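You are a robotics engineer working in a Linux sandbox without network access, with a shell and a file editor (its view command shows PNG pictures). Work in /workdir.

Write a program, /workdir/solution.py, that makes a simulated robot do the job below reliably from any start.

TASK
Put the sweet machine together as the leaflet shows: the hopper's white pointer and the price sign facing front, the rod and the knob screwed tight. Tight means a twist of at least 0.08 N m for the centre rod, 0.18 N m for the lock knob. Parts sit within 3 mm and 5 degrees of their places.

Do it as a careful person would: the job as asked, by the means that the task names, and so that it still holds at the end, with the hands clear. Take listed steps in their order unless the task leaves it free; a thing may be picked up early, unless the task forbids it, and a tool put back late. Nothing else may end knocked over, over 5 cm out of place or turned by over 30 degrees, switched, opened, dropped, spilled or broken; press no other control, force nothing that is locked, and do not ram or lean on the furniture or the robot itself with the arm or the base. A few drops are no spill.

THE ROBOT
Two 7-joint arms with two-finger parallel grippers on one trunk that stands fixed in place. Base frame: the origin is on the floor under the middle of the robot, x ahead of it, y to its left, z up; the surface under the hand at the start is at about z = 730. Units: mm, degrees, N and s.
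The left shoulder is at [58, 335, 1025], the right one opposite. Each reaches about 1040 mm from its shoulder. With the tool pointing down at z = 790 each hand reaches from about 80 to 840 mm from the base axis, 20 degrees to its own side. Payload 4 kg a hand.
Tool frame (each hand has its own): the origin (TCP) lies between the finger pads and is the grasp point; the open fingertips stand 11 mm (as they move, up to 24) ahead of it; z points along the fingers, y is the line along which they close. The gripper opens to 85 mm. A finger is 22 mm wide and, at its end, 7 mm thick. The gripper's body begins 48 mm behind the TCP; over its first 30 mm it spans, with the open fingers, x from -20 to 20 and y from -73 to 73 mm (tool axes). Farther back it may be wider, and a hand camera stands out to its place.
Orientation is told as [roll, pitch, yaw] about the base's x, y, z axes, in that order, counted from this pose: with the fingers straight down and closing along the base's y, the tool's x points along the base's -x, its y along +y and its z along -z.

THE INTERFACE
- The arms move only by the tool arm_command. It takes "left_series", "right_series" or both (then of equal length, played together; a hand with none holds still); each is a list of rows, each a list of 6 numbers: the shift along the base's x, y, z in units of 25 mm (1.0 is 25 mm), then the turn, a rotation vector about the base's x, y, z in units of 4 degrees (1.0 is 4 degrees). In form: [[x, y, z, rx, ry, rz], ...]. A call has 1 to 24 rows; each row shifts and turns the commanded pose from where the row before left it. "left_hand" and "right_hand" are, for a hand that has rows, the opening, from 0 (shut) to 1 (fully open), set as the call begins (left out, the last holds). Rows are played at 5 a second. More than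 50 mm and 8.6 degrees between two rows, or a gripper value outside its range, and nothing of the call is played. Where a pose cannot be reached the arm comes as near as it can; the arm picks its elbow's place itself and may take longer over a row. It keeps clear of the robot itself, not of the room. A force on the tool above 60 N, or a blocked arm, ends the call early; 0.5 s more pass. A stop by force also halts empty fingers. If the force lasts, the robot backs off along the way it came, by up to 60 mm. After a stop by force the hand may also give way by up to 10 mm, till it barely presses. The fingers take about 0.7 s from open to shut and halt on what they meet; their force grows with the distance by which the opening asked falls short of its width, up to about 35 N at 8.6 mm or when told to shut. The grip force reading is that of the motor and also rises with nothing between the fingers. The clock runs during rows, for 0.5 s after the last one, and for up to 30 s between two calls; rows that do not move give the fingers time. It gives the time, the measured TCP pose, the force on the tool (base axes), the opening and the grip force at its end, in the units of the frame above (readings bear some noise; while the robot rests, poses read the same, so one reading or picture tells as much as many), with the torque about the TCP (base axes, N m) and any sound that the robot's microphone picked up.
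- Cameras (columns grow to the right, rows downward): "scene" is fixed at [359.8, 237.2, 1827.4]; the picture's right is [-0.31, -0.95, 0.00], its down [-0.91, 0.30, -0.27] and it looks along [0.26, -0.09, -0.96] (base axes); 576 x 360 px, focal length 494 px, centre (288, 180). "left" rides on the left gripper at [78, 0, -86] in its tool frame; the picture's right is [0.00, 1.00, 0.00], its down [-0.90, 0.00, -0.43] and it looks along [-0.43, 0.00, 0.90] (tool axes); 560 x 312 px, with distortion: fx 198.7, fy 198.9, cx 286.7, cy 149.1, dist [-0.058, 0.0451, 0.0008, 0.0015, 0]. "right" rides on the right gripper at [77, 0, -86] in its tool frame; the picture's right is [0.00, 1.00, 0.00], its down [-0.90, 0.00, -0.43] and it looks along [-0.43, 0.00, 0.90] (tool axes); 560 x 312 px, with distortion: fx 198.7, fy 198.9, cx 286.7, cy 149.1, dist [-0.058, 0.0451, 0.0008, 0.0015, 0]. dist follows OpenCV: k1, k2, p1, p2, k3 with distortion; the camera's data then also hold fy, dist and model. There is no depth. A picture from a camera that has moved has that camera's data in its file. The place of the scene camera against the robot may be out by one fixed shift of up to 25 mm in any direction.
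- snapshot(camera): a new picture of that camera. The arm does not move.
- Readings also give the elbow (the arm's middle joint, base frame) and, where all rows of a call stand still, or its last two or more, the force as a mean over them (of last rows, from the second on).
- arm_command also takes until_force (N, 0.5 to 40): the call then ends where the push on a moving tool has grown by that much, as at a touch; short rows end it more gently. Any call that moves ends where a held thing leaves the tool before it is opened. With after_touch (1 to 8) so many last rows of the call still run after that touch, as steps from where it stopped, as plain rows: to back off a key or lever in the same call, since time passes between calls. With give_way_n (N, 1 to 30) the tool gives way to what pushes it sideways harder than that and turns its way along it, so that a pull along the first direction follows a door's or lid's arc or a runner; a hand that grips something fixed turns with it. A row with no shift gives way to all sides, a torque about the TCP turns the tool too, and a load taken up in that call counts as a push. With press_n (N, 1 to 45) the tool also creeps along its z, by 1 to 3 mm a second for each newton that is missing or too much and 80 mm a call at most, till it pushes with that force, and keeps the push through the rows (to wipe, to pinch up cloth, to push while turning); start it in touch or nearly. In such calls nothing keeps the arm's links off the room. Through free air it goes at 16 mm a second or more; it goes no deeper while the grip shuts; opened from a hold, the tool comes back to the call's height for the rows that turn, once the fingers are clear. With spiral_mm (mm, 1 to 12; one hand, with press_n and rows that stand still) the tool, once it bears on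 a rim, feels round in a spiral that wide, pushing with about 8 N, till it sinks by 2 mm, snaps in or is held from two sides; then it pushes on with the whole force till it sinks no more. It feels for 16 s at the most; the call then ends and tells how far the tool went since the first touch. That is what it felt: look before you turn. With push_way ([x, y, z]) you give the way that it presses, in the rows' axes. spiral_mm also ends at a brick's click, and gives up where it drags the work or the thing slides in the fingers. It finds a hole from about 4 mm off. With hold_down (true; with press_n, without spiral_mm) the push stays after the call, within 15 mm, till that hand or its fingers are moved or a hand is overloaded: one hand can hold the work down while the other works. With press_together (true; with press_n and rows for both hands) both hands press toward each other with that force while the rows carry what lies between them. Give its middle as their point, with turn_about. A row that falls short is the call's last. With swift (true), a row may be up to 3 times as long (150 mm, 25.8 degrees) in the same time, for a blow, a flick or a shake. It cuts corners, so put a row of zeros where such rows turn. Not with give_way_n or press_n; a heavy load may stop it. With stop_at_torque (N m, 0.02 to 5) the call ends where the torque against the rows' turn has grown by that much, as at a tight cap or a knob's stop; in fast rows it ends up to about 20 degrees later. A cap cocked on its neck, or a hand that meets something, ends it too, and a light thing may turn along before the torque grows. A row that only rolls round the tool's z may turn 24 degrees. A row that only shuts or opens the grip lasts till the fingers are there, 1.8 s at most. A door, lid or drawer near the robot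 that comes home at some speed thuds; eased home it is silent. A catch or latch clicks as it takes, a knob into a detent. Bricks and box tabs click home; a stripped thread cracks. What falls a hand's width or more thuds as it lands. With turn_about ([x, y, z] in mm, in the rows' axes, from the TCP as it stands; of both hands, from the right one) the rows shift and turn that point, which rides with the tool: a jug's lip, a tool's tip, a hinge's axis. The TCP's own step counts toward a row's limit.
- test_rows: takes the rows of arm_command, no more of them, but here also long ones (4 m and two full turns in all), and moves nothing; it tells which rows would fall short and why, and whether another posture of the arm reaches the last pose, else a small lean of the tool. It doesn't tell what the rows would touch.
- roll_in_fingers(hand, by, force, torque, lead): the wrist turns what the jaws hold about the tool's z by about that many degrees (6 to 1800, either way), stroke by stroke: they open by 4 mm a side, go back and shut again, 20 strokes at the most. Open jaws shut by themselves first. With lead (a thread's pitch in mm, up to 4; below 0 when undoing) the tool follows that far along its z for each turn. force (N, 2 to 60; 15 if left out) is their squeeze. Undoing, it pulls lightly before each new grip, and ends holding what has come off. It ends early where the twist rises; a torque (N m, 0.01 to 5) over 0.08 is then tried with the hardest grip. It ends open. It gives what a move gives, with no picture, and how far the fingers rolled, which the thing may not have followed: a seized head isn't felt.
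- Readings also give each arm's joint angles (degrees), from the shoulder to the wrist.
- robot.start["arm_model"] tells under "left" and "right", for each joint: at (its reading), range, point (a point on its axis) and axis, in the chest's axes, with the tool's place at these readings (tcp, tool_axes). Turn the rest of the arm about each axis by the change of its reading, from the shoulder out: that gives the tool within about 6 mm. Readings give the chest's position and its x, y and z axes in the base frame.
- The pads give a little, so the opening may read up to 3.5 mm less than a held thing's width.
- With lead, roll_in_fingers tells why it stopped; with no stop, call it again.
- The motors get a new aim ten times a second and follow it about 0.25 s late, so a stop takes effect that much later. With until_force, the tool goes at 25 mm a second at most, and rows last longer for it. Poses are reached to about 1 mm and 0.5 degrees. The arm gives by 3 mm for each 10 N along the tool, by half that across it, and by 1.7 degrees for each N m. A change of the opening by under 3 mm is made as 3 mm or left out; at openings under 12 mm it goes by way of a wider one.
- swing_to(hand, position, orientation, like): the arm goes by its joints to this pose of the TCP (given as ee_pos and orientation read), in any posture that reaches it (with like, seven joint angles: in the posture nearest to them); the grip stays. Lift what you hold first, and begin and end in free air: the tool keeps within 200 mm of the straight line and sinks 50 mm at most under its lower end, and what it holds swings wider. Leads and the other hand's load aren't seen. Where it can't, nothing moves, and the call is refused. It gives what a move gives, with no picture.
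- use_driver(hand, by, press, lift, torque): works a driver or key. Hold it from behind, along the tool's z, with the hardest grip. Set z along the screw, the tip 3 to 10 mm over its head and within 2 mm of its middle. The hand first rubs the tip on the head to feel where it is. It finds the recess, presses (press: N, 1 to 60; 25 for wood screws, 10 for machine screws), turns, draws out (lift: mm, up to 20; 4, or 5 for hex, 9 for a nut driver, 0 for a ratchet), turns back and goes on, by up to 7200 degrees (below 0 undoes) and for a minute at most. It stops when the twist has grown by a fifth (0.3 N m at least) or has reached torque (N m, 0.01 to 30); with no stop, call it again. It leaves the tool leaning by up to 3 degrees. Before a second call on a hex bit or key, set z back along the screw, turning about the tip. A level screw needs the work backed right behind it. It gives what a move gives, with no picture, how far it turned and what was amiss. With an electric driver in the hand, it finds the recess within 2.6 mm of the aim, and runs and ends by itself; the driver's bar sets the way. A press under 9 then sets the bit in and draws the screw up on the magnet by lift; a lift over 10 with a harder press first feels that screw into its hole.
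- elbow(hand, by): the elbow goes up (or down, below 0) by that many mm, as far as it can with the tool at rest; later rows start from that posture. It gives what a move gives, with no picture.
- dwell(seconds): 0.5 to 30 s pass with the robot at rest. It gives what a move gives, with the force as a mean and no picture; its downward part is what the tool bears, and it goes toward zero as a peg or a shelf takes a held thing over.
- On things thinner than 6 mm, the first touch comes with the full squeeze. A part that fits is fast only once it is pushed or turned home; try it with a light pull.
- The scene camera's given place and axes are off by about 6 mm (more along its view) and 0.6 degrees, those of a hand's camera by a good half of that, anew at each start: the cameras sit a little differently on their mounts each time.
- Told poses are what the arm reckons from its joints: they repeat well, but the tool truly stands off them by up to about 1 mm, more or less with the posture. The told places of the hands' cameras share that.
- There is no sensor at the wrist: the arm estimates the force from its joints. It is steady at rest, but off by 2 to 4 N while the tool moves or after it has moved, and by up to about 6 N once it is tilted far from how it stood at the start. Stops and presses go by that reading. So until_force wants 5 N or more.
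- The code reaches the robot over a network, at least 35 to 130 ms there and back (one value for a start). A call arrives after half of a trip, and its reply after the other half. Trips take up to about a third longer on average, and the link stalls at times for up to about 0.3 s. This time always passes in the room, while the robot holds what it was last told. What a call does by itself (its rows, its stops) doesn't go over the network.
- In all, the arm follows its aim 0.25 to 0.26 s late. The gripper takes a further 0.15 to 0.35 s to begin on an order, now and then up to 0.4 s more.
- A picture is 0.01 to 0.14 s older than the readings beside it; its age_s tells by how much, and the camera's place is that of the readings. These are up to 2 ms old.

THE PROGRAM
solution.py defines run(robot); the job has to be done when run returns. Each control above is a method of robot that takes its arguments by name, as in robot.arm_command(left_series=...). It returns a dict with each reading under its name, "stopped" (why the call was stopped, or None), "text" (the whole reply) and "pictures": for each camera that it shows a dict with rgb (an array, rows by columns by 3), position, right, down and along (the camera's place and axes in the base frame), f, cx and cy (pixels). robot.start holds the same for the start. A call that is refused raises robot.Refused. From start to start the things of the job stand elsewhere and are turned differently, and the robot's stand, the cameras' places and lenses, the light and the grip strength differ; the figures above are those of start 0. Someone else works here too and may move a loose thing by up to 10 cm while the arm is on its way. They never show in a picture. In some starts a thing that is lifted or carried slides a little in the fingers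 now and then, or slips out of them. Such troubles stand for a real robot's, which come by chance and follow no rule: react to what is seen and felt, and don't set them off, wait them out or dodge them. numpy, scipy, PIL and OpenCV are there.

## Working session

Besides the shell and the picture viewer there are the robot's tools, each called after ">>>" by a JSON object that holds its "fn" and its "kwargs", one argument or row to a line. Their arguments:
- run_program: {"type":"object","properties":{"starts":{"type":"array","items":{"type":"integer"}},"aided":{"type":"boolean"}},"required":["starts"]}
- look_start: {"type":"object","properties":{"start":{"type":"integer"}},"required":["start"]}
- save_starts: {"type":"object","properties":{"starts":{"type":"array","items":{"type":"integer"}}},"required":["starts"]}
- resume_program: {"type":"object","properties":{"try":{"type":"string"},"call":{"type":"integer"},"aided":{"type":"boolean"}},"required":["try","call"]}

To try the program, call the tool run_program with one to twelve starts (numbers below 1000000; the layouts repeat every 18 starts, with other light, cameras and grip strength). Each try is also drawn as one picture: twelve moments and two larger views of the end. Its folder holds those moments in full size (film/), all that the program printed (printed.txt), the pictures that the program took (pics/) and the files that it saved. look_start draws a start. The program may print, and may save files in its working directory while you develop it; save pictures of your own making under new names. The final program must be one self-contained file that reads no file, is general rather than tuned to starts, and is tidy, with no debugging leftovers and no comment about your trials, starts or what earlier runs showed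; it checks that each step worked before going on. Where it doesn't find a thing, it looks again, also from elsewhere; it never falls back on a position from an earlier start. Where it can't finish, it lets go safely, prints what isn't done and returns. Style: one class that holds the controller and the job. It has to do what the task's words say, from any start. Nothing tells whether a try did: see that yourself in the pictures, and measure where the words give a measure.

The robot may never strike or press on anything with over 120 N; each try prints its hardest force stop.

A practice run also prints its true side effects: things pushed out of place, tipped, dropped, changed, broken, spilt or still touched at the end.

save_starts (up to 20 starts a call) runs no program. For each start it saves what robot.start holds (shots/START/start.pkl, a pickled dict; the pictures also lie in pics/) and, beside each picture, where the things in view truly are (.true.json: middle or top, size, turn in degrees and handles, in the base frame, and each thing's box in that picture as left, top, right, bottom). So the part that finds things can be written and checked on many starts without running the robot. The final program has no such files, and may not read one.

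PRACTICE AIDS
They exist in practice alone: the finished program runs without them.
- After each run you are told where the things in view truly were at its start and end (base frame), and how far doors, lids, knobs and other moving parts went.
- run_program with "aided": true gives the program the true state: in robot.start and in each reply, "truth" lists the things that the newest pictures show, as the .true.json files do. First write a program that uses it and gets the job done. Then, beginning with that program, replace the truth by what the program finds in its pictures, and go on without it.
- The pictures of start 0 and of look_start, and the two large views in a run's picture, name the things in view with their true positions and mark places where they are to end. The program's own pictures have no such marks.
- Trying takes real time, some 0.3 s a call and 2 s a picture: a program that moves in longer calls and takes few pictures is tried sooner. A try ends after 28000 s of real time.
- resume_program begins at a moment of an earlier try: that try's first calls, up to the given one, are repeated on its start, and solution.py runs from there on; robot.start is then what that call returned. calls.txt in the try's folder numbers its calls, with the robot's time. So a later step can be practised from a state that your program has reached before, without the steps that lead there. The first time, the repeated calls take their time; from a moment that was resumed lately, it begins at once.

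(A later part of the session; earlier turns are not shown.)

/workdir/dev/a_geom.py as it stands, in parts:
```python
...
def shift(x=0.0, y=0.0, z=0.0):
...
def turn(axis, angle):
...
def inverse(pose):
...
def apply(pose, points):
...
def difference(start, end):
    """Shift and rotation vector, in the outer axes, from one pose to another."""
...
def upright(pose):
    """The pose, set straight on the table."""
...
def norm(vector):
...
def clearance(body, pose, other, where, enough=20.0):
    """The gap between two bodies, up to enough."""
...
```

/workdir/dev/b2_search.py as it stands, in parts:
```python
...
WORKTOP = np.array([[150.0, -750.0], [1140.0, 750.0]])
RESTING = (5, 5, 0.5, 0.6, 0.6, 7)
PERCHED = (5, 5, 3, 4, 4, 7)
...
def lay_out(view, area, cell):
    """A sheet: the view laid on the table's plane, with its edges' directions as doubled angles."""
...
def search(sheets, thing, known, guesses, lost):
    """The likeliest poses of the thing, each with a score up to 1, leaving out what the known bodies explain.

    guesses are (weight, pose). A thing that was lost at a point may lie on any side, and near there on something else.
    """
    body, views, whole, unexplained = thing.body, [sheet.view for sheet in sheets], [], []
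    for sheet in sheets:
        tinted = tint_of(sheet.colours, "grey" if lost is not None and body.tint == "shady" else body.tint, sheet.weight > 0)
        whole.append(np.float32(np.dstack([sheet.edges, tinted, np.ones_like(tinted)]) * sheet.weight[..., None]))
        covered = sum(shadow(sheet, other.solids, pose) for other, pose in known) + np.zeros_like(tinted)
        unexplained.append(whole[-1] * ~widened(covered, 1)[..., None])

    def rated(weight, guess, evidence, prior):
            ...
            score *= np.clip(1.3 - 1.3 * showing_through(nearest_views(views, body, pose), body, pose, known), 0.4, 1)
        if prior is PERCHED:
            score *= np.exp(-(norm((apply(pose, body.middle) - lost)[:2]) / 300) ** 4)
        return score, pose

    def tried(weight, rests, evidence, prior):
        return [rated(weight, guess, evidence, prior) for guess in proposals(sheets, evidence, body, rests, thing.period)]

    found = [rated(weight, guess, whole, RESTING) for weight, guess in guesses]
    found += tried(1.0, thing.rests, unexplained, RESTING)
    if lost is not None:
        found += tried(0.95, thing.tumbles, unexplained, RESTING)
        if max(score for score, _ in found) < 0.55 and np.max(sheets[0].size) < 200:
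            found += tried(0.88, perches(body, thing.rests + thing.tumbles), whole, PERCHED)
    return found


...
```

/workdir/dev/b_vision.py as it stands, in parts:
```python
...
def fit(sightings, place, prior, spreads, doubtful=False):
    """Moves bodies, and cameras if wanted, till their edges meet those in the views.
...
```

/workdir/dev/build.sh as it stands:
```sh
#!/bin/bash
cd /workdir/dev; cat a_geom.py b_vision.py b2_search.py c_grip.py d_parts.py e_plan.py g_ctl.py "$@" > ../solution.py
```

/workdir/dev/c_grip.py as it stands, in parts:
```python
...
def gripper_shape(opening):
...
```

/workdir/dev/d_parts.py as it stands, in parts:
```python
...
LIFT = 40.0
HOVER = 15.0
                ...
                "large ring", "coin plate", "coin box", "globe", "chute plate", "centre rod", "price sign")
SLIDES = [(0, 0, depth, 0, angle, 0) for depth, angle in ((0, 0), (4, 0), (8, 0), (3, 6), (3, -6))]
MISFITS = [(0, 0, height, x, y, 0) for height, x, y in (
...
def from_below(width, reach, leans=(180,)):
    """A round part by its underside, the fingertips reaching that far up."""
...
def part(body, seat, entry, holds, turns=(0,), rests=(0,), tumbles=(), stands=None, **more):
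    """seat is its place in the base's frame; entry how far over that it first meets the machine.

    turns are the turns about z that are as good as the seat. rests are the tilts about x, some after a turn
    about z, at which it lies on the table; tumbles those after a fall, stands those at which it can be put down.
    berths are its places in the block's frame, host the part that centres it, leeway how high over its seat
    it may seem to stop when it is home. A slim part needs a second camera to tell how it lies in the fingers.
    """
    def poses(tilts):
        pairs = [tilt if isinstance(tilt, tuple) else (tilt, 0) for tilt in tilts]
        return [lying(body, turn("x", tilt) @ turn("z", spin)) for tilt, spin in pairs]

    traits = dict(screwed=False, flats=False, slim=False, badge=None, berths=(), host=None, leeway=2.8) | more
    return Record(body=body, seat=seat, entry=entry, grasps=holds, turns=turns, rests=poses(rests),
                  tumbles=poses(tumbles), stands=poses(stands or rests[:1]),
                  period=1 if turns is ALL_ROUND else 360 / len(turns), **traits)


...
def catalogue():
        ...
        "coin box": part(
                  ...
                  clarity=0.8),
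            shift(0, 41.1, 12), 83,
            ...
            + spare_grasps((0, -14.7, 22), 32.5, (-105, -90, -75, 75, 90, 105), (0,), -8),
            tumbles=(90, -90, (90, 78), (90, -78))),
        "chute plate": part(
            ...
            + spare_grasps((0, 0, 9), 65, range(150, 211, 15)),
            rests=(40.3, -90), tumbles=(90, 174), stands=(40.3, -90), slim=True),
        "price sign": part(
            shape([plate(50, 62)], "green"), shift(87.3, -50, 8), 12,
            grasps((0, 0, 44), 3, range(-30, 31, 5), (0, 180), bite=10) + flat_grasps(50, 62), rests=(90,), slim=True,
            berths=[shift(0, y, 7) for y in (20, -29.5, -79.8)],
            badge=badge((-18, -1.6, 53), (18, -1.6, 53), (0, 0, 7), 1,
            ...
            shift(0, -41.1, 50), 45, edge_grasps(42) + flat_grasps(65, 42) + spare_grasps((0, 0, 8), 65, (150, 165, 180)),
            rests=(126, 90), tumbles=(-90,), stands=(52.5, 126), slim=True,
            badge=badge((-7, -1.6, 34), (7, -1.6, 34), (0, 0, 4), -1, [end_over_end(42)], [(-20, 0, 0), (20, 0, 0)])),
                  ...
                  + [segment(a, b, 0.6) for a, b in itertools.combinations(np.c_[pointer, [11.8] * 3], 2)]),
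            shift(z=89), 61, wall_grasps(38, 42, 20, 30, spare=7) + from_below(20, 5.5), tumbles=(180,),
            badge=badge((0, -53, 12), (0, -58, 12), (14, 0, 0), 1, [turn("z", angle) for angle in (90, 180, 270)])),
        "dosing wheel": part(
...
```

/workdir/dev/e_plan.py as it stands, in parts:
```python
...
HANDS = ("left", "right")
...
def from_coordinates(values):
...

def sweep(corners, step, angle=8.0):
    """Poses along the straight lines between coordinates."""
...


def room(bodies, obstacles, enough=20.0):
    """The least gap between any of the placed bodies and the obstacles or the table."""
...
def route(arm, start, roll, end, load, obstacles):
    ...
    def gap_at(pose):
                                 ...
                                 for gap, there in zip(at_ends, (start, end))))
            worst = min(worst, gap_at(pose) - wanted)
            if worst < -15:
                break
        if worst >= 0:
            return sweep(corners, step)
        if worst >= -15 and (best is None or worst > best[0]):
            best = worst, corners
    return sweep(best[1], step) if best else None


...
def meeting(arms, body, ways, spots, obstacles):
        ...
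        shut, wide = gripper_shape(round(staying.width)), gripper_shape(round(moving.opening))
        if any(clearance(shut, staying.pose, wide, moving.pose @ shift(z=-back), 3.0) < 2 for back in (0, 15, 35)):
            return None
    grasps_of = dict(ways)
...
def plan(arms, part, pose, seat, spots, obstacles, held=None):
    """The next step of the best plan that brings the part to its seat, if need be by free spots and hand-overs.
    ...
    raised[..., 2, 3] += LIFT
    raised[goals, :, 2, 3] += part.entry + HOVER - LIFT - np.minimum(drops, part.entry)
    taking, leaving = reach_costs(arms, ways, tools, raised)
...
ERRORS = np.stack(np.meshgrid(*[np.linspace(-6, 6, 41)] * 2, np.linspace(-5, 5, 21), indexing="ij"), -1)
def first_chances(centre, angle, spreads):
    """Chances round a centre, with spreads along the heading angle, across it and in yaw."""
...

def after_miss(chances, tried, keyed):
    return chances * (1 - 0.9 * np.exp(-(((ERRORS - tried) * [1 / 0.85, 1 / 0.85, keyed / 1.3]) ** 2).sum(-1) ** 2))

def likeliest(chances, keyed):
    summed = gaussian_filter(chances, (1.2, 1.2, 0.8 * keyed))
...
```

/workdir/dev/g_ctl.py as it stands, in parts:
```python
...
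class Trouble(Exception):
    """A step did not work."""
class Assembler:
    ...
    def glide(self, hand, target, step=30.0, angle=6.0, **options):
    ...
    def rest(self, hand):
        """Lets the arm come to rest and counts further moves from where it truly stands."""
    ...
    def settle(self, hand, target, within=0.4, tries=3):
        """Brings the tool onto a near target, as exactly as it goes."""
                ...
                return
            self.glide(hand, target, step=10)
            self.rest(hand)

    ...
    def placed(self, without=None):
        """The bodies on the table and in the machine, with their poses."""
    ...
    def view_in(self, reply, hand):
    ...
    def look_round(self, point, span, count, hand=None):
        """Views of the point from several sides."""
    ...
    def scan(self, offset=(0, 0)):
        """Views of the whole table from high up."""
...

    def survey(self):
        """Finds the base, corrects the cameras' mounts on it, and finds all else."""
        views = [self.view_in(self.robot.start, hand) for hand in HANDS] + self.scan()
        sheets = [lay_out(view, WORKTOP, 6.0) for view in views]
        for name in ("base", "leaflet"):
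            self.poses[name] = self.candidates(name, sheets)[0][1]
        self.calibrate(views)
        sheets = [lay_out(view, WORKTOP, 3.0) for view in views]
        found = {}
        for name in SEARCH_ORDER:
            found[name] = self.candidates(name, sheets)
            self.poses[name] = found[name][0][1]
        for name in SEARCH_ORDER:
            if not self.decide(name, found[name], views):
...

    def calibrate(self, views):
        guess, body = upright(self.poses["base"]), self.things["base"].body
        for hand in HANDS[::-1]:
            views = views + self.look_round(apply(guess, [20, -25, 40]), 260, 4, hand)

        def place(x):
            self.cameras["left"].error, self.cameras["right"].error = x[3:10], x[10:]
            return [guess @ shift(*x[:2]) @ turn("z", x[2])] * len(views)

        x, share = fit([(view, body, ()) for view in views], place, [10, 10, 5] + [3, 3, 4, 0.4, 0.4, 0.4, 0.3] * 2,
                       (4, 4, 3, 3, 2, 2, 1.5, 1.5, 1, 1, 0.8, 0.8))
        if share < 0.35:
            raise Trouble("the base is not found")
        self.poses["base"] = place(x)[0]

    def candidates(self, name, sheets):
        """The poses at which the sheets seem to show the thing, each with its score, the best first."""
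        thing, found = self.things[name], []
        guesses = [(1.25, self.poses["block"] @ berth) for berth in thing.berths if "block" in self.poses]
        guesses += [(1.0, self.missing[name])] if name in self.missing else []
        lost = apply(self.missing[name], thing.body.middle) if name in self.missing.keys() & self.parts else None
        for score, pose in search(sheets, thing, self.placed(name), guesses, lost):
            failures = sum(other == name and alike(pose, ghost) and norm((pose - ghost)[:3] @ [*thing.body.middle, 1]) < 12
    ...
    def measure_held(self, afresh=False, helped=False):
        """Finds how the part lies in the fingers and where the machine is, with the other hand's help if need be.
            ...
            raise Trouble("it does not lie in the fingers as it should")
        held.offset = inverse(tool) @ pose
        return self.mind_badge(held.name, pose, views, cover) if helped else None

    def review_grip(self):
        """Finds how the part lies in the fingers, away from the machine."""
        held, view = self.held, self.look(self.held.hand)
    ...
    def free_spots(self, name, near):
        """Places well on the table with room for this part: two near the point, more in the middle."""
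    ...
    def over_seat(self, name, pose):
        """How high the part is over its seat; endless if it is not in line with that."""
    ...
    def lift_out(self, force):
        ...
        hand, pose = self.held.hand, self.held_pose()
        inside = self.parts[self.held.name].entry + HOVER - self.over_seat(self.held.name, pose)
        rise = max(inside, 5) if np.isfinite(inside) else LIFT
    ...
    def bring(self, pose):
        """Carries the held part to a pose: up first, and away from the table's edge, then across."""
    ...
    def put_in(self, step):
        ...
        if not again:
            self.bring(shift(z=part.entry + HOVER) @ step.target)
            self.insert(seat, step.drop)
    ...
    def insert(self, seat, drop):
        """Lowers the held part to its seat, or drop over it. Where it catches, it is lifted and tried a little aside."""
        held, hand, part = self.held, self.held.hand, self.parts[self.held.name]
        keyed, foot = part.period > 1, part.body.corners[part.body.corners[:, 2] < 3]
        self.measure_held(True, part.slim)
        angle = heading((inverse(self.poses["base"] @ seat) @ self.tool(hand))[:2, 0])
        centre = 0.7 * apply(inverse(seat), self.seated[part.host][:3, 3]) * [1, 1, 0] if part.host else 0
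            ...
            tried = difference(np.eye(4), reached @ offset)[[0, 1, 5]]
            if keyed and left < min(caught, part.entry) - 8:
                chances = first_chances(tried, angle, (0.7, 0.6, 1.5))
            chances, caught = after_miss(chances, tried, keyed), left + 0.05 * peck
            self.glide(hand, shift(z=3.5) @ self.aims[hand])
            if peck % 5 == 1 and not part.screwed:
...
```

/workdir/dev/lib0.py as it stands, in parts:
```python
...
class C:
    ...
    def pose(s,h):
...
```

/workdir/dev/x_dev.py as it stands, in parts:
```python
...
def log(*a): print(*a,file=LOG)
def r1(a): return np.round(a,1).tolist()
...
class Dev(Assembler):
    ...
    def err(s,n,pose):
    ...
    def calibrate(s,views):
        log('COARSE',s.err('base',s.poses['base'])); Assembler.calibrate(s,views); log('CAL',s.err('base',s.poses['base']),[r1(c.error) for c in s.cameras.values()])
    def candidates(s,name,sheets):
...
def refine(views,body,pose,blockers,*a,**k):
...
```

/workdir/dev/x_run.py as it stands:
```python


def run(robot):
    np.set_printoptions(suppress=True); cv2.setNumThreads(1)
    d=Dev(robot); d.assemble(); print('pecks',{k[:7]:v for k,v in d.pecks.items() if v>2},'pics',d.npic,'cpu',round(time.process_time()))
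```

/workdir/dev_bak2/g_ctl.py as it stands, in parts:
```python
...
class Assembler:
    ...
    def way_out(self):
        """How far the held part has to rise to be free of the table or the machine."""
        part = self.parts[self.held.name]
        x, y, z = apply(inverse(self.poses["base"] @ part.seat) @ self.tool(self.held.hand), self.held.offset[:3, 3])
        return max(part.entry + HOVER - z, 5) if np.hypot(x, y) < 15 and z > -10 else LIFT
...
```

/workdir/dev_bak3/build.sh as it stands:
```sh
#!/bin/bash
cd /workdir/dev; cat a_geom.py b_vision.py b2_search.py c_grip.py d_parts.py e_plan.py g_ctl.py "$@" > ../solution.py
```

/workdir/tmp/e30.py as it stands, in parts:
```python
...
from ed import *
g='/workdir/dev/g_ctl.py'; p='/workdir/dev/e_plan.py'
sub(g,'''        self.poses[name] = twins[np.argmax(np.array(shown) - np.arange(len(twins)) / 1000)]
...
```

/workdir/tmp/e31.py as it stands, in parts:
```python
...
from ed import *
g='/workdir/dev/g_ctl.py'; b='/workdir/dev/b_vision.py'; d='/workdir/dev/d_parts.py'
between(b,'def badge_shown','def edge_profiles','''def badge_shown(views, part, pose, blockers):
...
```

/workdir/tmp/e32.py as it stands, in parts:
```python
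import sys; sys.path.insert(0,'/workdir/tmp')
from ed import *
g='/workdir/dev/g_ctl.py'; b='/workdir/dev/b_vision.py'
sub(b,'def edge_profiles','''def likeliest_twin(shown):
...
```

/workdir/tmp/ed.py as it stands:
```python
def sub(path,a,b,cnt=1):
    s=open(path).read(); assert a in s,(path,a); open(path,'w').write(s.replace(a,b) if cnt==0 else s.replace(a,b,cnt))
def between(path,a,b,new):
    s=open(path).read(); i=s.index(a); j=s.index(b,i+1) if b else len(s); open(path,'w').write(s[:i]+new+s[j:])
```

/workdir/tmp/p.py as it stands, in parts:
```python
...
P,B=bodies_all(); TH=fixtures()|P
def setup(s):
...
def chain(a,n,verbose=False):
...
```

```bash
cd /workdir; export OMP_NUM_THREADS=1; cat > tmp/e33.py <<'E'
import sys; sys.path.insert(0,'/workdir/tmp')
from ed import *
g='/workdir/dev/g_ctl.py'; b='/workdir/dev/b2_search.py'; d='/workdir/dev/d_parts.py'; p='/workdir/dev/e_plan.py'
# survey
between(g,'    def survey(self','        sheets = [lay_out(view, WORKTOP, 3.0) for view in views]\n        found = {}','''    def survey(self):
        """Finds the base, corrects the cameras' mounts on it, and finds all else."""
        for offset in ((0, 0), (-40, 20), (30, -30)):
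            views = [self.view_in(self.robot.start, hand) for hand in HANDS if not any(offset)] + self.scan(offset)
            sheets = [lay_out(view, WORKTOP, 6.0) for view in views]
            for name in ("base", "leaflet"):
                self.poses[name] = self.candidates(name, sheets)[0][1]
            if self.calibrate(views):
                break
            print("base: it is not where it was; looking again")
        else:
            raise LookupError("the base is not found")
''')
between(g,'    def calibrate(self','    def candidates(self','''    def calibrate(self, views):
        """Fits the base's pose and the cameras' errors together. Tells whether all close views agree with them."""
        guess, body, close = upright(self.poses["base"]), self.things["base"].body, []
        for hand in HANDS[::-1]:
            close += self.look_round(apply(guess, [20, -25, 40]), 260, 4, hand)
        views = views + close

        def place(x):
            self.cameras["left"].error, self.cameras["right"].error = x[3:10], x[10:]
            return [guess @ shift(*x[:2]) @ turn("z", x[2])] * len(views)

        x, _ = fit([(view, body, ()) for view in views], place, [10, 10, 5] + [3, 3, 4, 0.4, 0.4, 0.4, 0.3] * 2,
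                   (4, 4, 3, 3, 2, 2, 1.5, 1.5, 1, 1, 0.8, 0.8))
        shares = [refine([view], body, place(x)[0], (), (0.3,) * 6, (1, 0.8))[1] for view in close]
        agreed = min(shares, default=0) > 0.33
        self.poses["base"] = place(x * agreed)[0]
        return agreed

''')
# seat guesses
sub(g,'''        guesses = [(1.25, self.poses["block"] @ berth) for berth in thing.berths if "block" in self.poses]
        guesses += [(1.0, self.missing[name])] if name in self.missing else []
        lost = apply(self.missing[name], thing.body.middle) if name in self.missing.keys() & self.parts else None
''','''        guesses = [(1.25, self.poses["block"] @ berth, RESTING) for berth in thing.berths if "block" in self.poses]
        guesses += [(1.0, self.missing[name], RESTING)] if name in self.missing else []
        lost = apply(self.missing[name], thing.body.middle) if name in self.missing.keys() & self.parts else None
        if lost is not None and norm((lost - self.poses["base"][:3, 3])[:2]) < 200:
            guesses += [(1.0, self.poses["base"] @ shift(z=height) @ thing.seat @ turn("z", angle), PERCHED)
                        for height in (0, 7) for angle in range(0, int(thing.period), 15 if thing.host is None else 360)]
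''')
sub(b,'guesses are (weight, pose).','guesses are (weight, pose, prior).')
sub(b,'rated(weight, guess, whole, RESTING) for weight, guess in guesses','rated(weight, guess, whole, prior) for weight, guess, prior in guesses')
# route
between(p,'def sweep(','def room(','''def sweep(corners, step, angle=8.0, tight=lambda pose: False):
    """Poses along the straight lines between coordinates; four times as many where it is tight."""
    poses = []
    for a, b in zip(corners, corners[1:]):
        count = int(np.ceil(max(norm((b - a)[:3]) / step, norm((b - a)[3:]) / angle)))
        marks = np.linspace(a, b, count + 1)
        for here, there in zip(marks, marks[1:]):
            parts = 4 if tight(from_coordinates(here)) or tight(from_coordinates(there)) else 1
            poses += [from_coordinates(values) for values in np.linspace(here, there, parts + 1)[1:]]
    return poses


''')
sub(p,'''            worst = min(worst, gap_at(pose) - wanted)
            if worst < -15:
                break
        if worst >= 0:
            return sweep(corners, step)
        if worst >= -15 and (best is None or worst > best[0]):
            best = worst, corners
    return sweep(best[1], step) if best else None
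''','''            gap = gap_at(pose)
            worst = min(worst, gap - wanted if gap > min(4, *at_ends) - 1 else -np.inf)
            if worst < -15:
                break
        if worst >= -15 and (best is None or worst > best[0]):
            best = worst, corners
        if worst >= 0:
            break
    return sweep(best[1], step, tight=lambda pose: gap_at(pose) < 14) if best else None
''')
# hover, key, play
sub(d,'''berths=(), host=None, leeway=2.8) | more''','''berths=(), host=None, leeway=2.8, hover=HOVER,
                  key=0, play=0.85) | more''')
sub(d,'''tumbles=(90, -90, (90, 78), (90, -78))),''','''tumbles=(90, -90, (90, 78), (90, -78)), hover=63, key=np.inf),''')
sub(d,'''stands=(40.3, -90), slim=True),''','''stands=(40.3, -90), slim=True, key=np.inf),''')
sub(d,'''rests=(90,), slim=True,
            berths''','''rests=(90,), slim=True,
            key=np.inf, berths''')
sub(d,'''stands=(52.5, 126), slim=True,''','''stands=(52.5, 126), slim=True, key=np.inf,''')
sub(d,'''from_below(20, 5.5), tumbles=(180,),''','''from_below(20, 5.5), tumbles=(180,),
            key=12, play=0.6,''')
sub(p,'part.entry + HOVER - LIFT','part.entry + part.hover - LIFT')
sub(g,'''        inside = self.parts[self.held.name].entry + HOVER - self.over_seat(self.held.name, pose)''','''        part = self.parts[self.held.name]
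        inside = part.entry + part.hover - self.over_seat(self.held.name, pose)''')
sub(g,'self.bring(shift(z=part.entry + HOVER) @ step.target)','self.bring(shift(z=part.entry + part.hover) @ step.target)')
between(p,'def after_miss','def likeliest','''def after_miss(chances, tried, keyed, play=0.85):
    return chances * (1 - 0.9 * np.exp(-(((ERRORS - tried) * [1, 1, keyed / 1.5] / play) ** 2).sum(-1) ** 2))


''')
sub(g,'''        keyed, foot = part.period > 1, part.body.corners[part.body.corners[:, 2] < 3]
        self.measure_held(True, part.slim)
''','''        keyed, foot = part.key > part.entry, part.body.corners[part.body.corners[:, 2] < 3]
        self.measure_held(True, part.slim)
        self.settle(hand, shift(z=part.entry + part.hover) @ self.poses["base"] @ seat @ inverse(held.offset), 2.0, 1)
''')
sub(g,'''            if keyed and left < min(caught, part.entry) - 8:
                chances = first_chances(tried, angle, (0.7, 0.6, 1.5))
            chances, caught = after_miss(chances, tried, keyed), left + 0.05 * peck
''','''            if not keyed and left < part.key:
                keyed, chances = True, first_chances(tried * [0.7, 0.7, 0], angle, (0.5, 0.5, 0.7))
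            chances, caught = after_miss(chances, tried, keyed, part.play), left + 0.05 * peck
''')
sub(g,'''            self.glide(hand, target, step=10)
            self.rest(hand)''','''            self.glide(hand, target, step=5, until_force=12)
            self.rest(hand)''')
# pivots
sub(d,'((0, 0), (4, 0), (8, 0), (3, 6), (3, -6))]','((0, 0), (4, 0), (8, 0), (3, 6), (3, -6), (2, 18), (2, -18))]')
sub(g,'''        held.offset = inverse(tool) @ pose
        return self.mind_badge''','''        held.offset = inverse(tool) @ pose
        if norm(difference(inverse(held.grasp.pose), held.offset)[3:]) > 15:
            held.troubles += 1
            raise Trouble("it has swung round in the fingers")
        return self.mind_badge''')
# meeting
sub(p,'''        if any(clearance(shut, staying.pose, wide, moving.pose @ shift(z=-back), 3.0) < 2 for back in (0, 15, 35)):
''','''        states = [(gripper_shape(round(moving.width)), 0)] + [(wide, back) for back in (0, 15, 35)]
        if any(clearance(shut, staying.pose, body, moving.pose @ shift(z=-back), 3.0) < 2 for body, back in states):
''')
sub(p,'''        states = [(gripper_shape(round(moving.width)), 0)] + [(wide, back) for back in (0, 15, 35)]
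        if any(clearance(shut, staying.pose, body, moving.pose @ shift(z=-back), 3.0) < 2 for body, back in states):''','''        states = [(gripper_shape(round(moving.width + 8)), 0)] + [(wide, back) for back in (0, 15, 35)]
        if any(clearance(shut, staying.pose, other, moving.pose @ shift(z=-back), 3.0) < 2 for other, back in states):''')
x='/workdir/dev/x_dev.py'
sub(x,"Assembler.calibrate(s,views); log('CAL',s.err('base',s.poses['base']),[r1(c.error) for c in s.cameras.values()])","ok=Assembler.calibrate(s,views); log('CAL',ok,s.err('base',s.poses['base']),[r1(c.error) for c in s.cameras.values()]); return ok")
E
python3 tmp/e33.py; time python3 tmp/p.py
```

```text
start 0 | coin plate taker2 down takel1 IN 1s
start 1 | coin plate taker2 down taker1 IN 1s
start 2 | coin plate takel2 down taker1 IN 1s
start 3 | coin plate taker2 HO>l2 IN 1s | hopper takel2 down takel1 IN 1s | globe takel2 down taker1 IN 0s
start 4 | coin plate takel2 down taker1 IN 1s
start 5 | coin plate taker2 HO>l2 IN 1s
start 6 | coin plate taker2 HO>l2 IN 1s
start 7 | coin plate taker2 down taker1 IN 2s
start 8 | chute plate taker2 down taker1 IN 1s | coin plate taker2 down taker1 IN 2s
start 9 | coin plate taker2 HO>l2 IN 1s
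start 10 | chute plate taker2 down takel1 IN 1s | coin plate taker2 down takel1 IN 1s
start 11 | coin plate taker2 down taker1 IN 1s
start 12 | coin plate taker2 down taker1 IN 1s
start 13 | coin plate takel2 down taker1 IN 1s
start 14 | coin plate taker2 down taker1 IN 1s
start 15 | coin plate takel2 down taker1 IN 1s
start 16 | chute plate taker2 down taker1 IN 1s | coin plate taker2 down taker1 IN 1s
start 17 | coin plate taker2 down taker1 IN 1s
real	2m39.616s
user	2m30.234s
sys	0m1.552s
```

```bash
cd /workdir; export OMP_NUM_THREADS=1; python3 - <<'E'
import sys; sys.path.insert(0,'/workdir/tmp')
from ed import *
g='/workdir/dev/g_ctl.py'
sub(g,'''for angle in range(0, int(thing.period), 15 if thing.host is None else 360)]''','''for angle in range(0, int(thing.period), 180 if np.isinf(thing.key) else 15)]''')
E
grep -h "PLAN coin plate" runs/019_*/log.txt runs/023_*/log.txt | cut -c1-60 | tr '\n' ';'; cat > tmp/t4.py <<'E'
import sys; sys.path.insert(0,'tmp'); sys.argv=sys.argv[:1]
from p import *
import tools
cc=tools.cheapest_chain; last=[]
def spy(taking,leaving,passing,goals,legs=4):
    ch=cc(taking,leaving,passing,goals,legs)
    if ch:
        c=[round(taking[0,ch[0][0]],1)]
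        for (w,pl),(o,_) in zip(ch,ch[1:]): c+=[round(passing[w,o],1)] if pl is None else [round(leaving[pl,w],1),round(taking[pl,o],1)]
        c.append(round(leaving[ch[-1][1],ch[-1][0]],1)); last.append(c)
    return ch
tools.cheapest_chain=spy; pc=tools.passing_costs
for s in (3,5,6,9,12):
  for ho in (1,0):
    tools.passing_costs=pc if ho else (lambda w:(pc(w)[0]+100,pc(w)[1]))
    a=setup(s)
    for m in P:
        if m=='coin plate': break
        del a.poses[m]; a.seated[m]=P[m].seat
    n='coin plate'; p=P[n]; pose=a.poses[n]; r=plan(a.arms,p,pose,a.poses['base']@p.seat,a.free_spots(n,pose[:2,3]),a.placed(n),None); c=last[-1]
    print(s,ho,[float(x) for x in c],' '.join(chain(a,n,True)[0]))
E
python3 tmp/t4.py
```

```text
PLAN coin plate right legs 2  w 65 call 281;PLAN coin plate right legs 1  w 65 call 308;PLAN coin plate right legs 2  w 65 call 299;PLAN coin plate left legs 2 HANDOVER w 65 call 314;PLAN coin plate right legs 2  w 65 call 286;PLAN coin plate left legs 2 HANDOVER w 65 call 300;PLAN coin plate right legs 2  w 65 call 277;PLAN coin plate right legs 1  w 65 call 305;PLAN coin plate right legs 2  w 65 call 312;PLAN coin plate left legs 2 HANDOVER w 65 call 331;PLAN coin plate left legs 2 HANDOVER w 65 call 356;PLAN coin plate right legs 2  w 65 call 417;PLAN coin plate left legs 2 HANDOVER w 65 call 430;PLAN coin plate right legs 2  w 65 call 303;PLAN coin plate left legs 2 HANDOVER w 65 call 316;PLAN coin plate right legs 2  w 65 call 292;PLAN coin plate right legs 1  w 65 call 318;3 1 [2.8, 22.3, 2.6] taker2(36, 608, 76, 35) HO>l2[515  56 848](55, 534, 73, 67)(55, 545, 64, 107) IN(15, 668, 57, -146)
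3 0 [3.9, 4.5, 11.9, 4.9] taker2(36, 619, 77, 34) down[ 625 -219] taker1(52, 593, 70, 139) IN(0, 704, 79, -29)
5 1 [1.5, 23.3, 3.1] taker2(24, 521, 21, -62) HO>l2[572 189 921](75, 430, 77, 22)(75, 660, 81, 120) IN(0, 670, 70, -159)
5 0 [0.0, 0.4, 4.3, 4.5, 7.7, 3.9] taker3(1, 652, 62, -24) down[ 718 -312] taker2(36, 645, 65, -117) down[ 567 -160] takel1(48, 461, 29, -15) IN(5, 695, 81, -160)
6 1 [1.3, 23.6, 2.2] taker2(24, 573, 23, -22) HO>l2[ 422 -305  920](80, 626, 80, 90)(80, 414, 87, 127) IN(5, 688, 71, -140)
6 0 [0.3, 0.7, 4.3, 4.3, 3.2, 3.9] taker3(4, 691, 66, -10) down[ 703 -242] taker2(36, 602, 54, 116) down[ 520 -309] taker1(38, 504, 56, -35) IN(15, 655, 81, 159)
9 1 [10.9, 22.9, 2.6] taker2(25, 701, 64, -96) HO>l2[572 -80 922](72, 406, 62, 18)(72, 615, 95, 134) IN(5, 668, 74, -152)
9 0 [11.3, 1.5, 2.8, 7.4, 5.0, 3.5] taker3(9, 715, 69, 101) down[ 736 -206] taker2(36, 651, 62, -109) down[575 -77] takel1(43, 441, 27, 23) IN(10, 692, 84, -153)
12 1 [3.9, 4.9, 3.2, 3.3] taker2(36, 581, 79, -2) down[ 655 -350] taker1(38, 632, 70, 52) IN(15, 550, 63, 150)
12 0 [3.9, 4.9, 3.2, 3.3] taker2(36, 581, 79, -2) down[ 655 -350] taker1(38, 632, 70, 52) IN(15, 550, 63, 150)
```

```bash
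cd /workdir; rm -f tmp/bd.pkl; dev/build.sh x_dev.py x_run.py; python3 -c "import solution"; rm -f log.txt; python3 -m pyflakes solution.py 2>&1 | head
```

```text
python3.13: No module named pyflakes
```

>>> {"fn": "run_program", "kwargs": {
  "starts": [22,23,26,27,28,38],
  "aided": true
}}

```text
start 22: the program ran to its end; ended at 2905 s after 1588 calls; force stops 0; side effects: none; picture: runs/024_start22/film.png
truly, at the start (base frame, mm): sweet machine base middle [603.0, -96.0, 805.0], turned -94.0 degrees; coin box middle [438.0, -276.0, 770.0], turned -114.0 degrees; catch dish middle [526.0, -305.0, 737.0], turned -84.0 degrees; chute plate middle [460.0, -442.0, 743.0], turned 66.0 degrees; coin plate middle [444.0, -145.0, 739.0], turned -96.0 degrees; price sign middle [592.0, -426.0, 768.0], turned -56.0 degrees; hopper middle [609.0, 364.0, 750.0], turned 178.0 degrees; dosing wheel middle [789.0, -487.0, 741.0], turned 100.0 degrees; stirrer middle [437.0, 30.0, 738.0], turned -90.0 degrees; large ring middle [480.0, 317.0, 738.0], turned 92.0 degrees; globe middle [734.0, 138.0, 777.0], turned 75.0 degrees; small ring middle [448.0, 137.0, 737.0], turned -10.0 degrees; domed lid middle [639.0, -272.0, 743.0], turned -98.0 degrees; centre rod middle [636.0, -396.0, 789.0], turned -56.0 degrees; lock knob middle [421.0, -40.0, 740.0], turned 65.0 degrees; parts block middle [575.0, -437.0, 743.0], turned -56.0 degrees
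truly, at the end (base frame, mm): sweet machine base middle [603.0, -96.0, 805.0], turned -94.0 degrees; catch dish middle [554.0, -62.0, 749.0], turned -118.0 degrees; chute plate middle [578.0, -64.0, 761.0], turned -94.0 degrees; coin plate middle [582.0, -65.0, 801.0], turned -94.0 degrees; price sign middle [574.0, -151.0, 769.0], turned -94.0 degrees; hopper middle [622.0, -68.0, 839.0], turned -94.0 degrees; dosing wheel middle [630.0, -68.0, 842.0], turned 147.0 degrees; stirrer middle [630.0, -68.0, 861.0], turned -94.0 degrees; large ring middle [629.0, -67.0, 839.0], turned -50.0 degrees; globe middle [630.0, -69.0, 894.0], turned 17.0 degrees; small ring middle [630.0, -69.0, 937.0], turned -45.0 degrees; domed lid middle [629.0, -68.0, 951.0], turned -74.0 degrees; centre rod middle [630.0, -68.0, 923.0], turned -93.0 degrees; lock knob middle [630.0, -68.0, 975.0], turned -25.0 degrees; red tape gun middle [561.0, 619.0, 759.0], turned 10.0 degrees; parts block middle [575.0, -437.0, 743.0], turned -56.0 degrees
chute plate: it slipped from the fingers; trying again
  found chute plate 465 -434 743 err [0.3, -0.4, 0.1] dyaw -1 tilt 90/90
coin plate: it is the other way round; trying again
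  found coin plate 491 -180 739 err [-0.1, 0.6, -0.7] dyaw -180 tilt 128/53
coin plate: the fingers miss it; trying again
  found coin plate 489 -186 739 err [0.6, 0.3, -0.9] dyaw 180 tilt 128/53
coin plate: it is the other way round; trying again
  found coin plate 491 -180 739 err [-0.0, 0.3, -0.8] dyaw 0 tilt 127/126
centre rod: the fingers miss it; trying again
  found centre rod 635 -397 789 err [14.9, 402.2, -51.8] dyaw -0 tilt 90/0
centre rod: there is no way to go on with it; trying again
  found centre rod 635 -397 789 err [0.3, 0.4, 0.3] dyaw -0 tilt 0/0
globe: it slipped from the fingers; trying again
  found globe 805 532 777 err [-1.6, -0.1, 0.9] dyaw 0 tilt 1/0
The sweet machine is together.
pecks {'price s': 12, 'coin pl': 4} pics 274 cpu 298

start 23: the program ran to its end; ended at 2462 s after 1429 calls; force stops 0; side effects: none; picture: runs/024_start23/film.png
truly, at the start (base frame, mm): sweet machine base middle [692.0, 57.0, 805.0], turned -91.0 degrees; coin box middle [591.0, -378.0, 770.0], turned -179.0 degrees; catch dish middle [510.0, -207.0, 737.0], turned -117.0 degrees; chute plate middle [510.0, -92.0, 739.0], turned -36.0 degrees; coin plate middle [700.0, -403.0, 739.0], turned 59.0 degrees; price sign middle [551.0, -302.0, 768.0], turned -90.0 degrees; hopper middle [735.0, 463.0, 750.0], turned 27.0 degrees; dosing wheel middle [838.0, -300.0, 741.0], turned 93.0 degrees; stirrer middle [494.0, 134.0, 738.0], turned 10.0 degrees; large ring middle [557.0, 488.0, 738.0], turned -80.0 degrees; globe middle [708.0, 267.0, 777.0], turned -78.0 degrees; small ring middle [550.0, 320.0, 737.0], turned 2.0 degrees; domed lid middle [701.0, -140.0, 743.0], turned 95.0 degrees; centre rod middle [604.0, -302.0, 789.0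], turned -90.0 degrees; lock knob middle [573.0, -3.0, 740.0], turned 141.0 degrees
truly, at the end (base frame, mm): sweet machine base middle [695.0, 60.0, 805.0], turned -93.0 degrees; catch dish middle [646.0, 93.0, 749.0], turned -101.0 degrees; chute plate middle [669.0, 91.0, 761.0], turned -93.0 degrees; coin plate middle [674.0, 91.0, 801.0], turned -93.0 degrees; price sign middle [667.0, 5.0, 769.0], turned -94.0 degrees; hopper middle [715.0, 90.0, 839.0], turned -93.0 degrees; dosing wheel middle [722.0, 89.0, 842.0], turned 146.0 degrees; stirrer middle [722.0, 89.0, 861.0], turned -95.0 degrees; large ring middle [722.0, 90.0, 839.0], turned 164.0 degrees; globe middle [722.0, 89.0, 894.0], turned -172.0 degrees; small ring middle [721.0, 89.0, 937.0], turned 27.0 degrees; domed lid middle [722.0, 90.0, 951.0], turned 84.0 degrees; centre rod middle [722.0, 89.0, 923.0], turned -79.0 degrees; lock knob middle [721.0, 89.0, 975.0], turned 144.0 degrees; clothes peg middle [550.0, -680.0, 728.0], turned -70.0 degrees; parts block middle [530.0, -302.0, 743.0], turned -90.0 degrees
price sign: it slipped from the fingers; trying again
  found price sign 655 -91 738 err [-1.4, 1.8, -6.0] dyaw -0 tilt 90/86
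coin plate: it does not sit right; trying again
coin plate: there is no way to go on with it; trying again
  found coin plate 569 84 738 err [-0.1, 0.3, 0.7] dyaw -1 tilt 90/90
large ring: it is not where it was; trying again
  found large ring 562 581 738 err [0.5, 0.1, -0.5] dyaw 0 tilt 0/0
The sweet machine is together.
pecks {'coin pl': 4, 'domed l': 23} pics 190 cpu 127

start 26: the program ran to its end; ended at 1249 s after 837 calls; force stops 0; side effects: none; picture: runs/024_start26/film.png
truly, at the start (base frame, mm): sweet machine base middle [565.0, -160.0, 805.0], turned -176.0 degrees; coin box middle [511.0, -311.0, 770.0], turned 99.0 degrees; catch dish middle [367.0, -198.0, 737.0], turned -97.0 degrees; chute plate middle [355.0, -388.0, 739.0], turned -55.0 degrees; coin plate middle [438.0, -578.0, 739.0], turned -37.0 degrees; price sign middle [487.0, -465.0, 768.0], turned -90.0 degrees; hopper middle [544.0, 298.0, 750.0], turned -108.0 degrees; dosing wheel middle [652.0, -519.0, 741.0], turned 139.0 degrees; stirrer middle [393.0, -60.0, 738.0], turned 37.0 degrees; large ring middle [386.0, 313.0, 738.0], turned -164.0 degrees; globe middle [609.0, 31.0, 777.0], turned 74.0 degrees; small ring middle [380.0, 138.0, 737.0], turned 18.0 degrees; domed lid middle [621.0, -340.0, 743.0], turned -120.0 degrees; centre rod middle [540.0, -465.0, 789.0], turned -90.0 degrees; lock knob middle [476.0, -36.0, 740.0], turned -66.0 degrees; parts block middle [467.0, -465.0, 743.0], turned -90.0 degrees
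truly, at the end (base frame, mm): sweet machine base middle [565.0, -161.0, 805.0], turned -175.0 degrees; coin box middle [599.0, -210.0, 782.0], turned -175.0 degrees; catch dish middle [591.0, -107.0, 750.0], turned -63.0 degrees; chute plate middle [592.0, -131.0, 761.0], turned -175.0 degrees; coin plate middle [438.0, -578.0, 739.0], turned -37.0 degrees; price sign middle [482.0, -457.0, 768.0], turned -91.0 degrees; hopper middle [544.0, 298.0, 750.0], turned -108.0 degrees; dosing wheel middle [652.0, -519.0, 741.0], turned 139.0 degrees; stirrer middle [393.0, -60.0, 738.0], turned 37.0 degrees; large ring middle [386.0, 313.0, 738.0], turned -164.0 degrees; globe middle [609.0, 31.0, 777.0], turned 74.0 degrees; small ring middle [380.0, 138.0, 737.0], turned 18.0 degrees; domed lid middle [621.0, -340.0, 743.0], turned -120.0 degrees; centre rod middle [536.0, -462.0, 789.0], turned -91.0 degrees; lock knob middle [476.0, -36.0, 740.0], turned -66.0 degrees; red tape gun middle [511.0, 569.0, 759.0], turned 10.0 degrees
chute plate: it does not go in; trying again
  found chute plate 355 -389 739 err [0.3, 0.3, -0.6] dyaw 0 tilt 40/38
price sign: it is not where it was; trying again
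  found price sign 482 -457 768 
Stopped: the price sign is not found. Not mounted: price sign, coin plate, hopper, dosing wheel, stirrer, large ring, centre rod, globe, small ring, domed lid, lock knob
pecks {'chute p': 50} pics 129 cpu 92

start 27: the program ran to its end; ended at 2830 s after 1582 calls; force stops 0; side effects: none; picture: runs/024_start27/film.png
truly, at the start (base frame, mm): sweet machine base middle [654.0, 31.0, 805.0], turned -86.0 degrees; coin box middle [616.0, -405.0, 770.0], turned 133.0 degrees; catch dish middle [463.0, -278.0, 737.0], turned -122.0 degrees; chute plate middle [699.0, -110.0, 739.0], turned -95.0 degrees; coin plate middle [811.0, -456.0, 739.0], turned 3.0 degrees; price sign middle [652.0, -294.0, 768.0], turned -108.0 degrees; hopper middle [675.0, 469.0, 750.0], turned -157.0 degrees; dosing wheel middle [841.0, -170.0, 741.0], turned 93.0 degrees; stirrer middle [508.0, -147.0, 738.0], turned -86.0 degrees; large ring middle [509.0, 443.0, 738.0], turned -157.0 degrees; globe middle [676.0, 272.0, 777.0], turned -80.0 degrees; small ring middle [516.0, 219.0, 737.0], turned 125.0 degrees; domed lid middle [614.0, -144.0, 743.0], turned 8.0 degrees; centre rod middle [702.0, -310.0, 789.0], turned -108.0 degrees; lock knob middle [462.0, 3.0, 740.0], turned -122.0 degrees; parts block middle [633.0, -287.0, 743.0], turned -108.0 degrees
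truly, at the end (base frame, mm): sweet machine base middle [654.0, 31.0, 805.0], turned -86.0 degrees; catch dish middle [601.0, 58.0, 749.0], turned 168.0 degrees; chute plate middle [625.0, 59.0, 761.0], turned -86.0 degrees; coin plate middle [629.0, 59.0, 801.0], turned -86.0 degrees; price sign middle [633.0, -29.0, 769.0], turned -86.0 degrees; hopper middle [669.0, 62.0, 839.0], turned -86.0 degrees; dosing wheel middle [677.0, 63.0, 842.0], turned 153.0 degrees; stirrer middle [676.0, 63.0, 861.0], turned -87.0 degrees; large ring middle [676.0, 62.0, 839.0], turned 116.0 degrees; globe middle [676.0, 63.0, 894.0], turned -163.0 degrees; small ring middle [676.0, 63.0, 937.0], turned 8.0 degrees; domed lid middle [676.0, 63.0, 951.0], turned 24.0 degrees; centre rod middle [677.0, 62.0, 923.0], turned -26.0 degrees; lock knob middle [677.0, 62.0, 975.0], turned -164.0 degrees; clothes peg middle [550.0, -680.0, 728.0], turned -70.0 degrees; red tape gun middle [611.0, 722.0, 759.0], turned 8.0 degrees
truly, parts that move: delivery box back top flap turns from 90 (shut) to 0 (open) degrees: 0 at the start, 0 to 0 on the way, 0 at the end; delivery box back wall turns from 90 (shut) to 0 (open) degrees: 178 at the start, 178 to 178 on the way, 178 at the end; delivery box right top flap turns from 90 (shut) to 0 (open) degrees: -0 at the start, -0 to -0 on the way, -0 at the end; delivery box right wall turns from 90 (shut) to 0 (open) degrees: 2 at the start, 2 to 2 on the way, 2 at the end
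price sign: it does not sit right; trying again
coin plate: it is the other way round; trying again
coin plate: it is the other way round; trying again
  found coin plate 488 91 739 err [-0.1, -0.4, -0.5] dyaw 0 tilt 127/126
globe: it slipped from the fingers; trying again
  found globe 618 625 777 err [0.7, 3.7, 0.9] dyaw -0 tilt 180/180
globe: it is not where it was; trying again
globe: it is not where it was; trying again
  found globe 623 626 777 err [-0.4, 0.9, 0.7] dyaw -0 tilt 180/180
globe: it is not where it was; trying again
globe: it is not where it was; trying again
  found globe 624 626 777 err [0.6, -0.5, 1.0] dyaw -0 tilt 179/180
The sweet machine is together.
pecks {'price s': 3, 'coin pl': 3, 'hopper': 4, 'centre ': 5, 'globe': 3, 'small r': 9} pics 221 cpu 194

start 28: the program ran to its end; ended at 937 s after 516 calls; force stops 0; side effects: none; picture: runs/024_start28/film.png
truly, at the start (base frame, mm): sweet machine base middle [666.0, 25.0, 805.0], turned -95.0 degrees; coin box middle [655.0, -439.0, 770.0], turned 180.0 degrees; catch dish middle [497.0, -57.0, 737.0], turned 108.0 degrees; chute plate middle [599.0, -180.0, 739.0], turned 101.0 degrees; coin plate middle [500.0, -152.0, 739.0], turned 19.0 degrees; price sign middle [549.0, -303.0, 768.0], turned -83.0 degrees; hopper middle [678.0, 346.0, 750.0], turned -73.0 degrees; dosing wheel middle [750.0, -348.0, 741.0], turned -22.0 degrees; stirrer middle [477.0, 89.0, 738.0], turned -84.0 degrees; large ring middle [609.0, 537.0, 738.0], turned -13.0 degrees; globe middle [680.0, 206.0, 777.0], turned -91.0 degrees; small ring middle [531.0, 372.0, 737.0], turned -67.0 degrees; domed lid middle [830.0, -161.0, 743.0], turned -91.0 degrees; centre rod middle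 [602.0, -297.0, 789.0], turned -83.0 degrees; lock knob middle [512.0, 8.0, 740.0], turned -91.0 degrees; parts block middle [529.0, -306.0, 743.0], turned -83.0 degrees
truly, at the end (base frame, mm): sweet machine base middle [666.0, 25.0, 805.0], turned -95.0 degrees; coin box middle [720.0, 49.0, 782.0], turned -95.0 degrees; catch dish middle [618.0, 60.0, 749.0], turned 131.0 degrees; chute plate middle [642.0, 57.0, 761.0], turned -95.0 degrees; coin plate middle [500.0, -152.0, 739.0], turned 19.0 degrees; price sign middle [547.0, -275.0, 768.0], turned -84.0 degrees; hopper middle [678.0, 346.0, 750.0], turned -73.0 degrees; dosing wheel middle [750.0, -348.0, 741.0], turned -22.0 degrees; stirrer middle [477.0, 89.0, 738.0], turned -84.0 degrees; large ring middle [609.0, 537.0, 738.0], turned -13.0 degrees; globe middle [680.0, 206.0, 777.0], turned -91.0 degrees; small ring middle [531.0, 372.0, 737.0], turned -67.0 degrees; domed lid middle [830.0, -161.0, 743.0], turned -91.0 degrees; centre rod middle [602.0, -298.0, 789.0], turned -84.0 degrees; lock knob middle [512.0, 8.0, 740.0], turned -91.0 degrees; clothes peg middle [550.0, -680.0, 728.0], turned -70.0 degrees
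price sign: it has swung round in the fingers; trying again
  found price sign 547 -275 768 
Stopped: the price sign is not found. Not mounted: price sign, coin plate, hopper, dosing wheel, stirrer, large ring, centre rod, globe, small ring, domed lid, lock knob
pecks {'price s': 5} pics 125 cpu 91

start 38: the program ran to its end; ended at 2449 s after 1472 calls; force stops 0; side effects: none; picture: runs/024_start38/film.png
truly, at the start (base frame, mm): sweet machine base middle [572.0, 54.0, 805.0], turned -178.0 degrees; coin box middle [413.0, -96.0, 770.0], turned -150.0 degrees; catch dish middle [331.0, -134.0, 737.0], turned 87.0 degrees; chute plate middle [535.0, -425.0, 739.0], turned 68.0 degrees; coin plate middle [375.0, -355.0, 738.0], turned -175.0 degrees; price sign middle [454.0, -298.0, 768.0], turned -97.0 degrees; hopper middle [605.0, 401.0, 750.0], turned 31.0 degrees; dosing wheel middle [614.0, -330.0, 741.0], turned -132.0 degrees; stirrer middle [368.0, 104.0, 738.0], turned -97.0 degrees; large ring middle [419.0, 366.0, 738.0], turned -173.0 degrees; globe middle [578.0, 227.0, 777.0], turned -78.0 degrees; small ring middle [430.0, 234.0, 737.0], turned -115.0 degrees; domed lid middle [614.0, -159.0, 743.0], turned 55.0 degrees; centre rod middle [507.0, -304.0, 789.0], turned -97.0 degrees; lock knob middle [439.0, 101.0, 740.0], turned 84.0 degrees; parts block middle [434.0, -295.0, 743.0], turned -97.0 degrees
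truly, at the end (base frame, mm): sweet machine base middle [573.0, 54.0, 805.0], turned -178.0 degrees; coin box middle [604.0, 4.0, 782.0], turned -178.0 degrees; catch dish middle [601.0, 106.0, 749.0], turned 101.0 degrees; chute plate middle [601.0, 82.0, 761.0], turned -178.0 degrees; coin plate middle [602.0, 78.0, 801.0], turned -178.0 degrees; price sign middle [516.0, 77.0, 769.0], turned -179.0 degrees; hopper middle [603.0, 37.0, 839.0], turned -178.0 degrees; dosing wheel middle [604.0, 30.0, 842.0], turned -58.0 degrees; stirrer middle [604.0, 30.0, 861.0], turned 2.0 degrees; large ring middle [604.0, 30.0, 839.0], turned 84.0 degrees; globe middle [603.0, 31.0, 894.0], turned -168.0 degrees; small ring middle [604.0, 31.0, 937.0], turned 5.0 degrees; domed lid middle [604.0, 31.0, 951.0], turned -3.0 degrees; centre rod middle [603.0, 30.0, 923.0], turned 0.0 degrees; lock knob middle [603.0, 30.0, 975.0], turned -149.0 degrees; clothes peg middle [450.0, -680.0, 728.0], turned -70.0 degrees
catch dish: it is not where it was; trying again
  found catch dish 343 -56 737 err [0.0, 0.2, 0.4] dyaw -0 tilt 0/0
centre rod: it does not go in; trying again
  found centre rod 470 -364 740 err [0.1, -0.3, 0.5] dyaw 0 tilt 98/98
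The sweet machine is together.
pecks {'hopper': 6, 'centre ': 43, 'small r': 9, 'domed l': 5} pics 177 cpu 128
```

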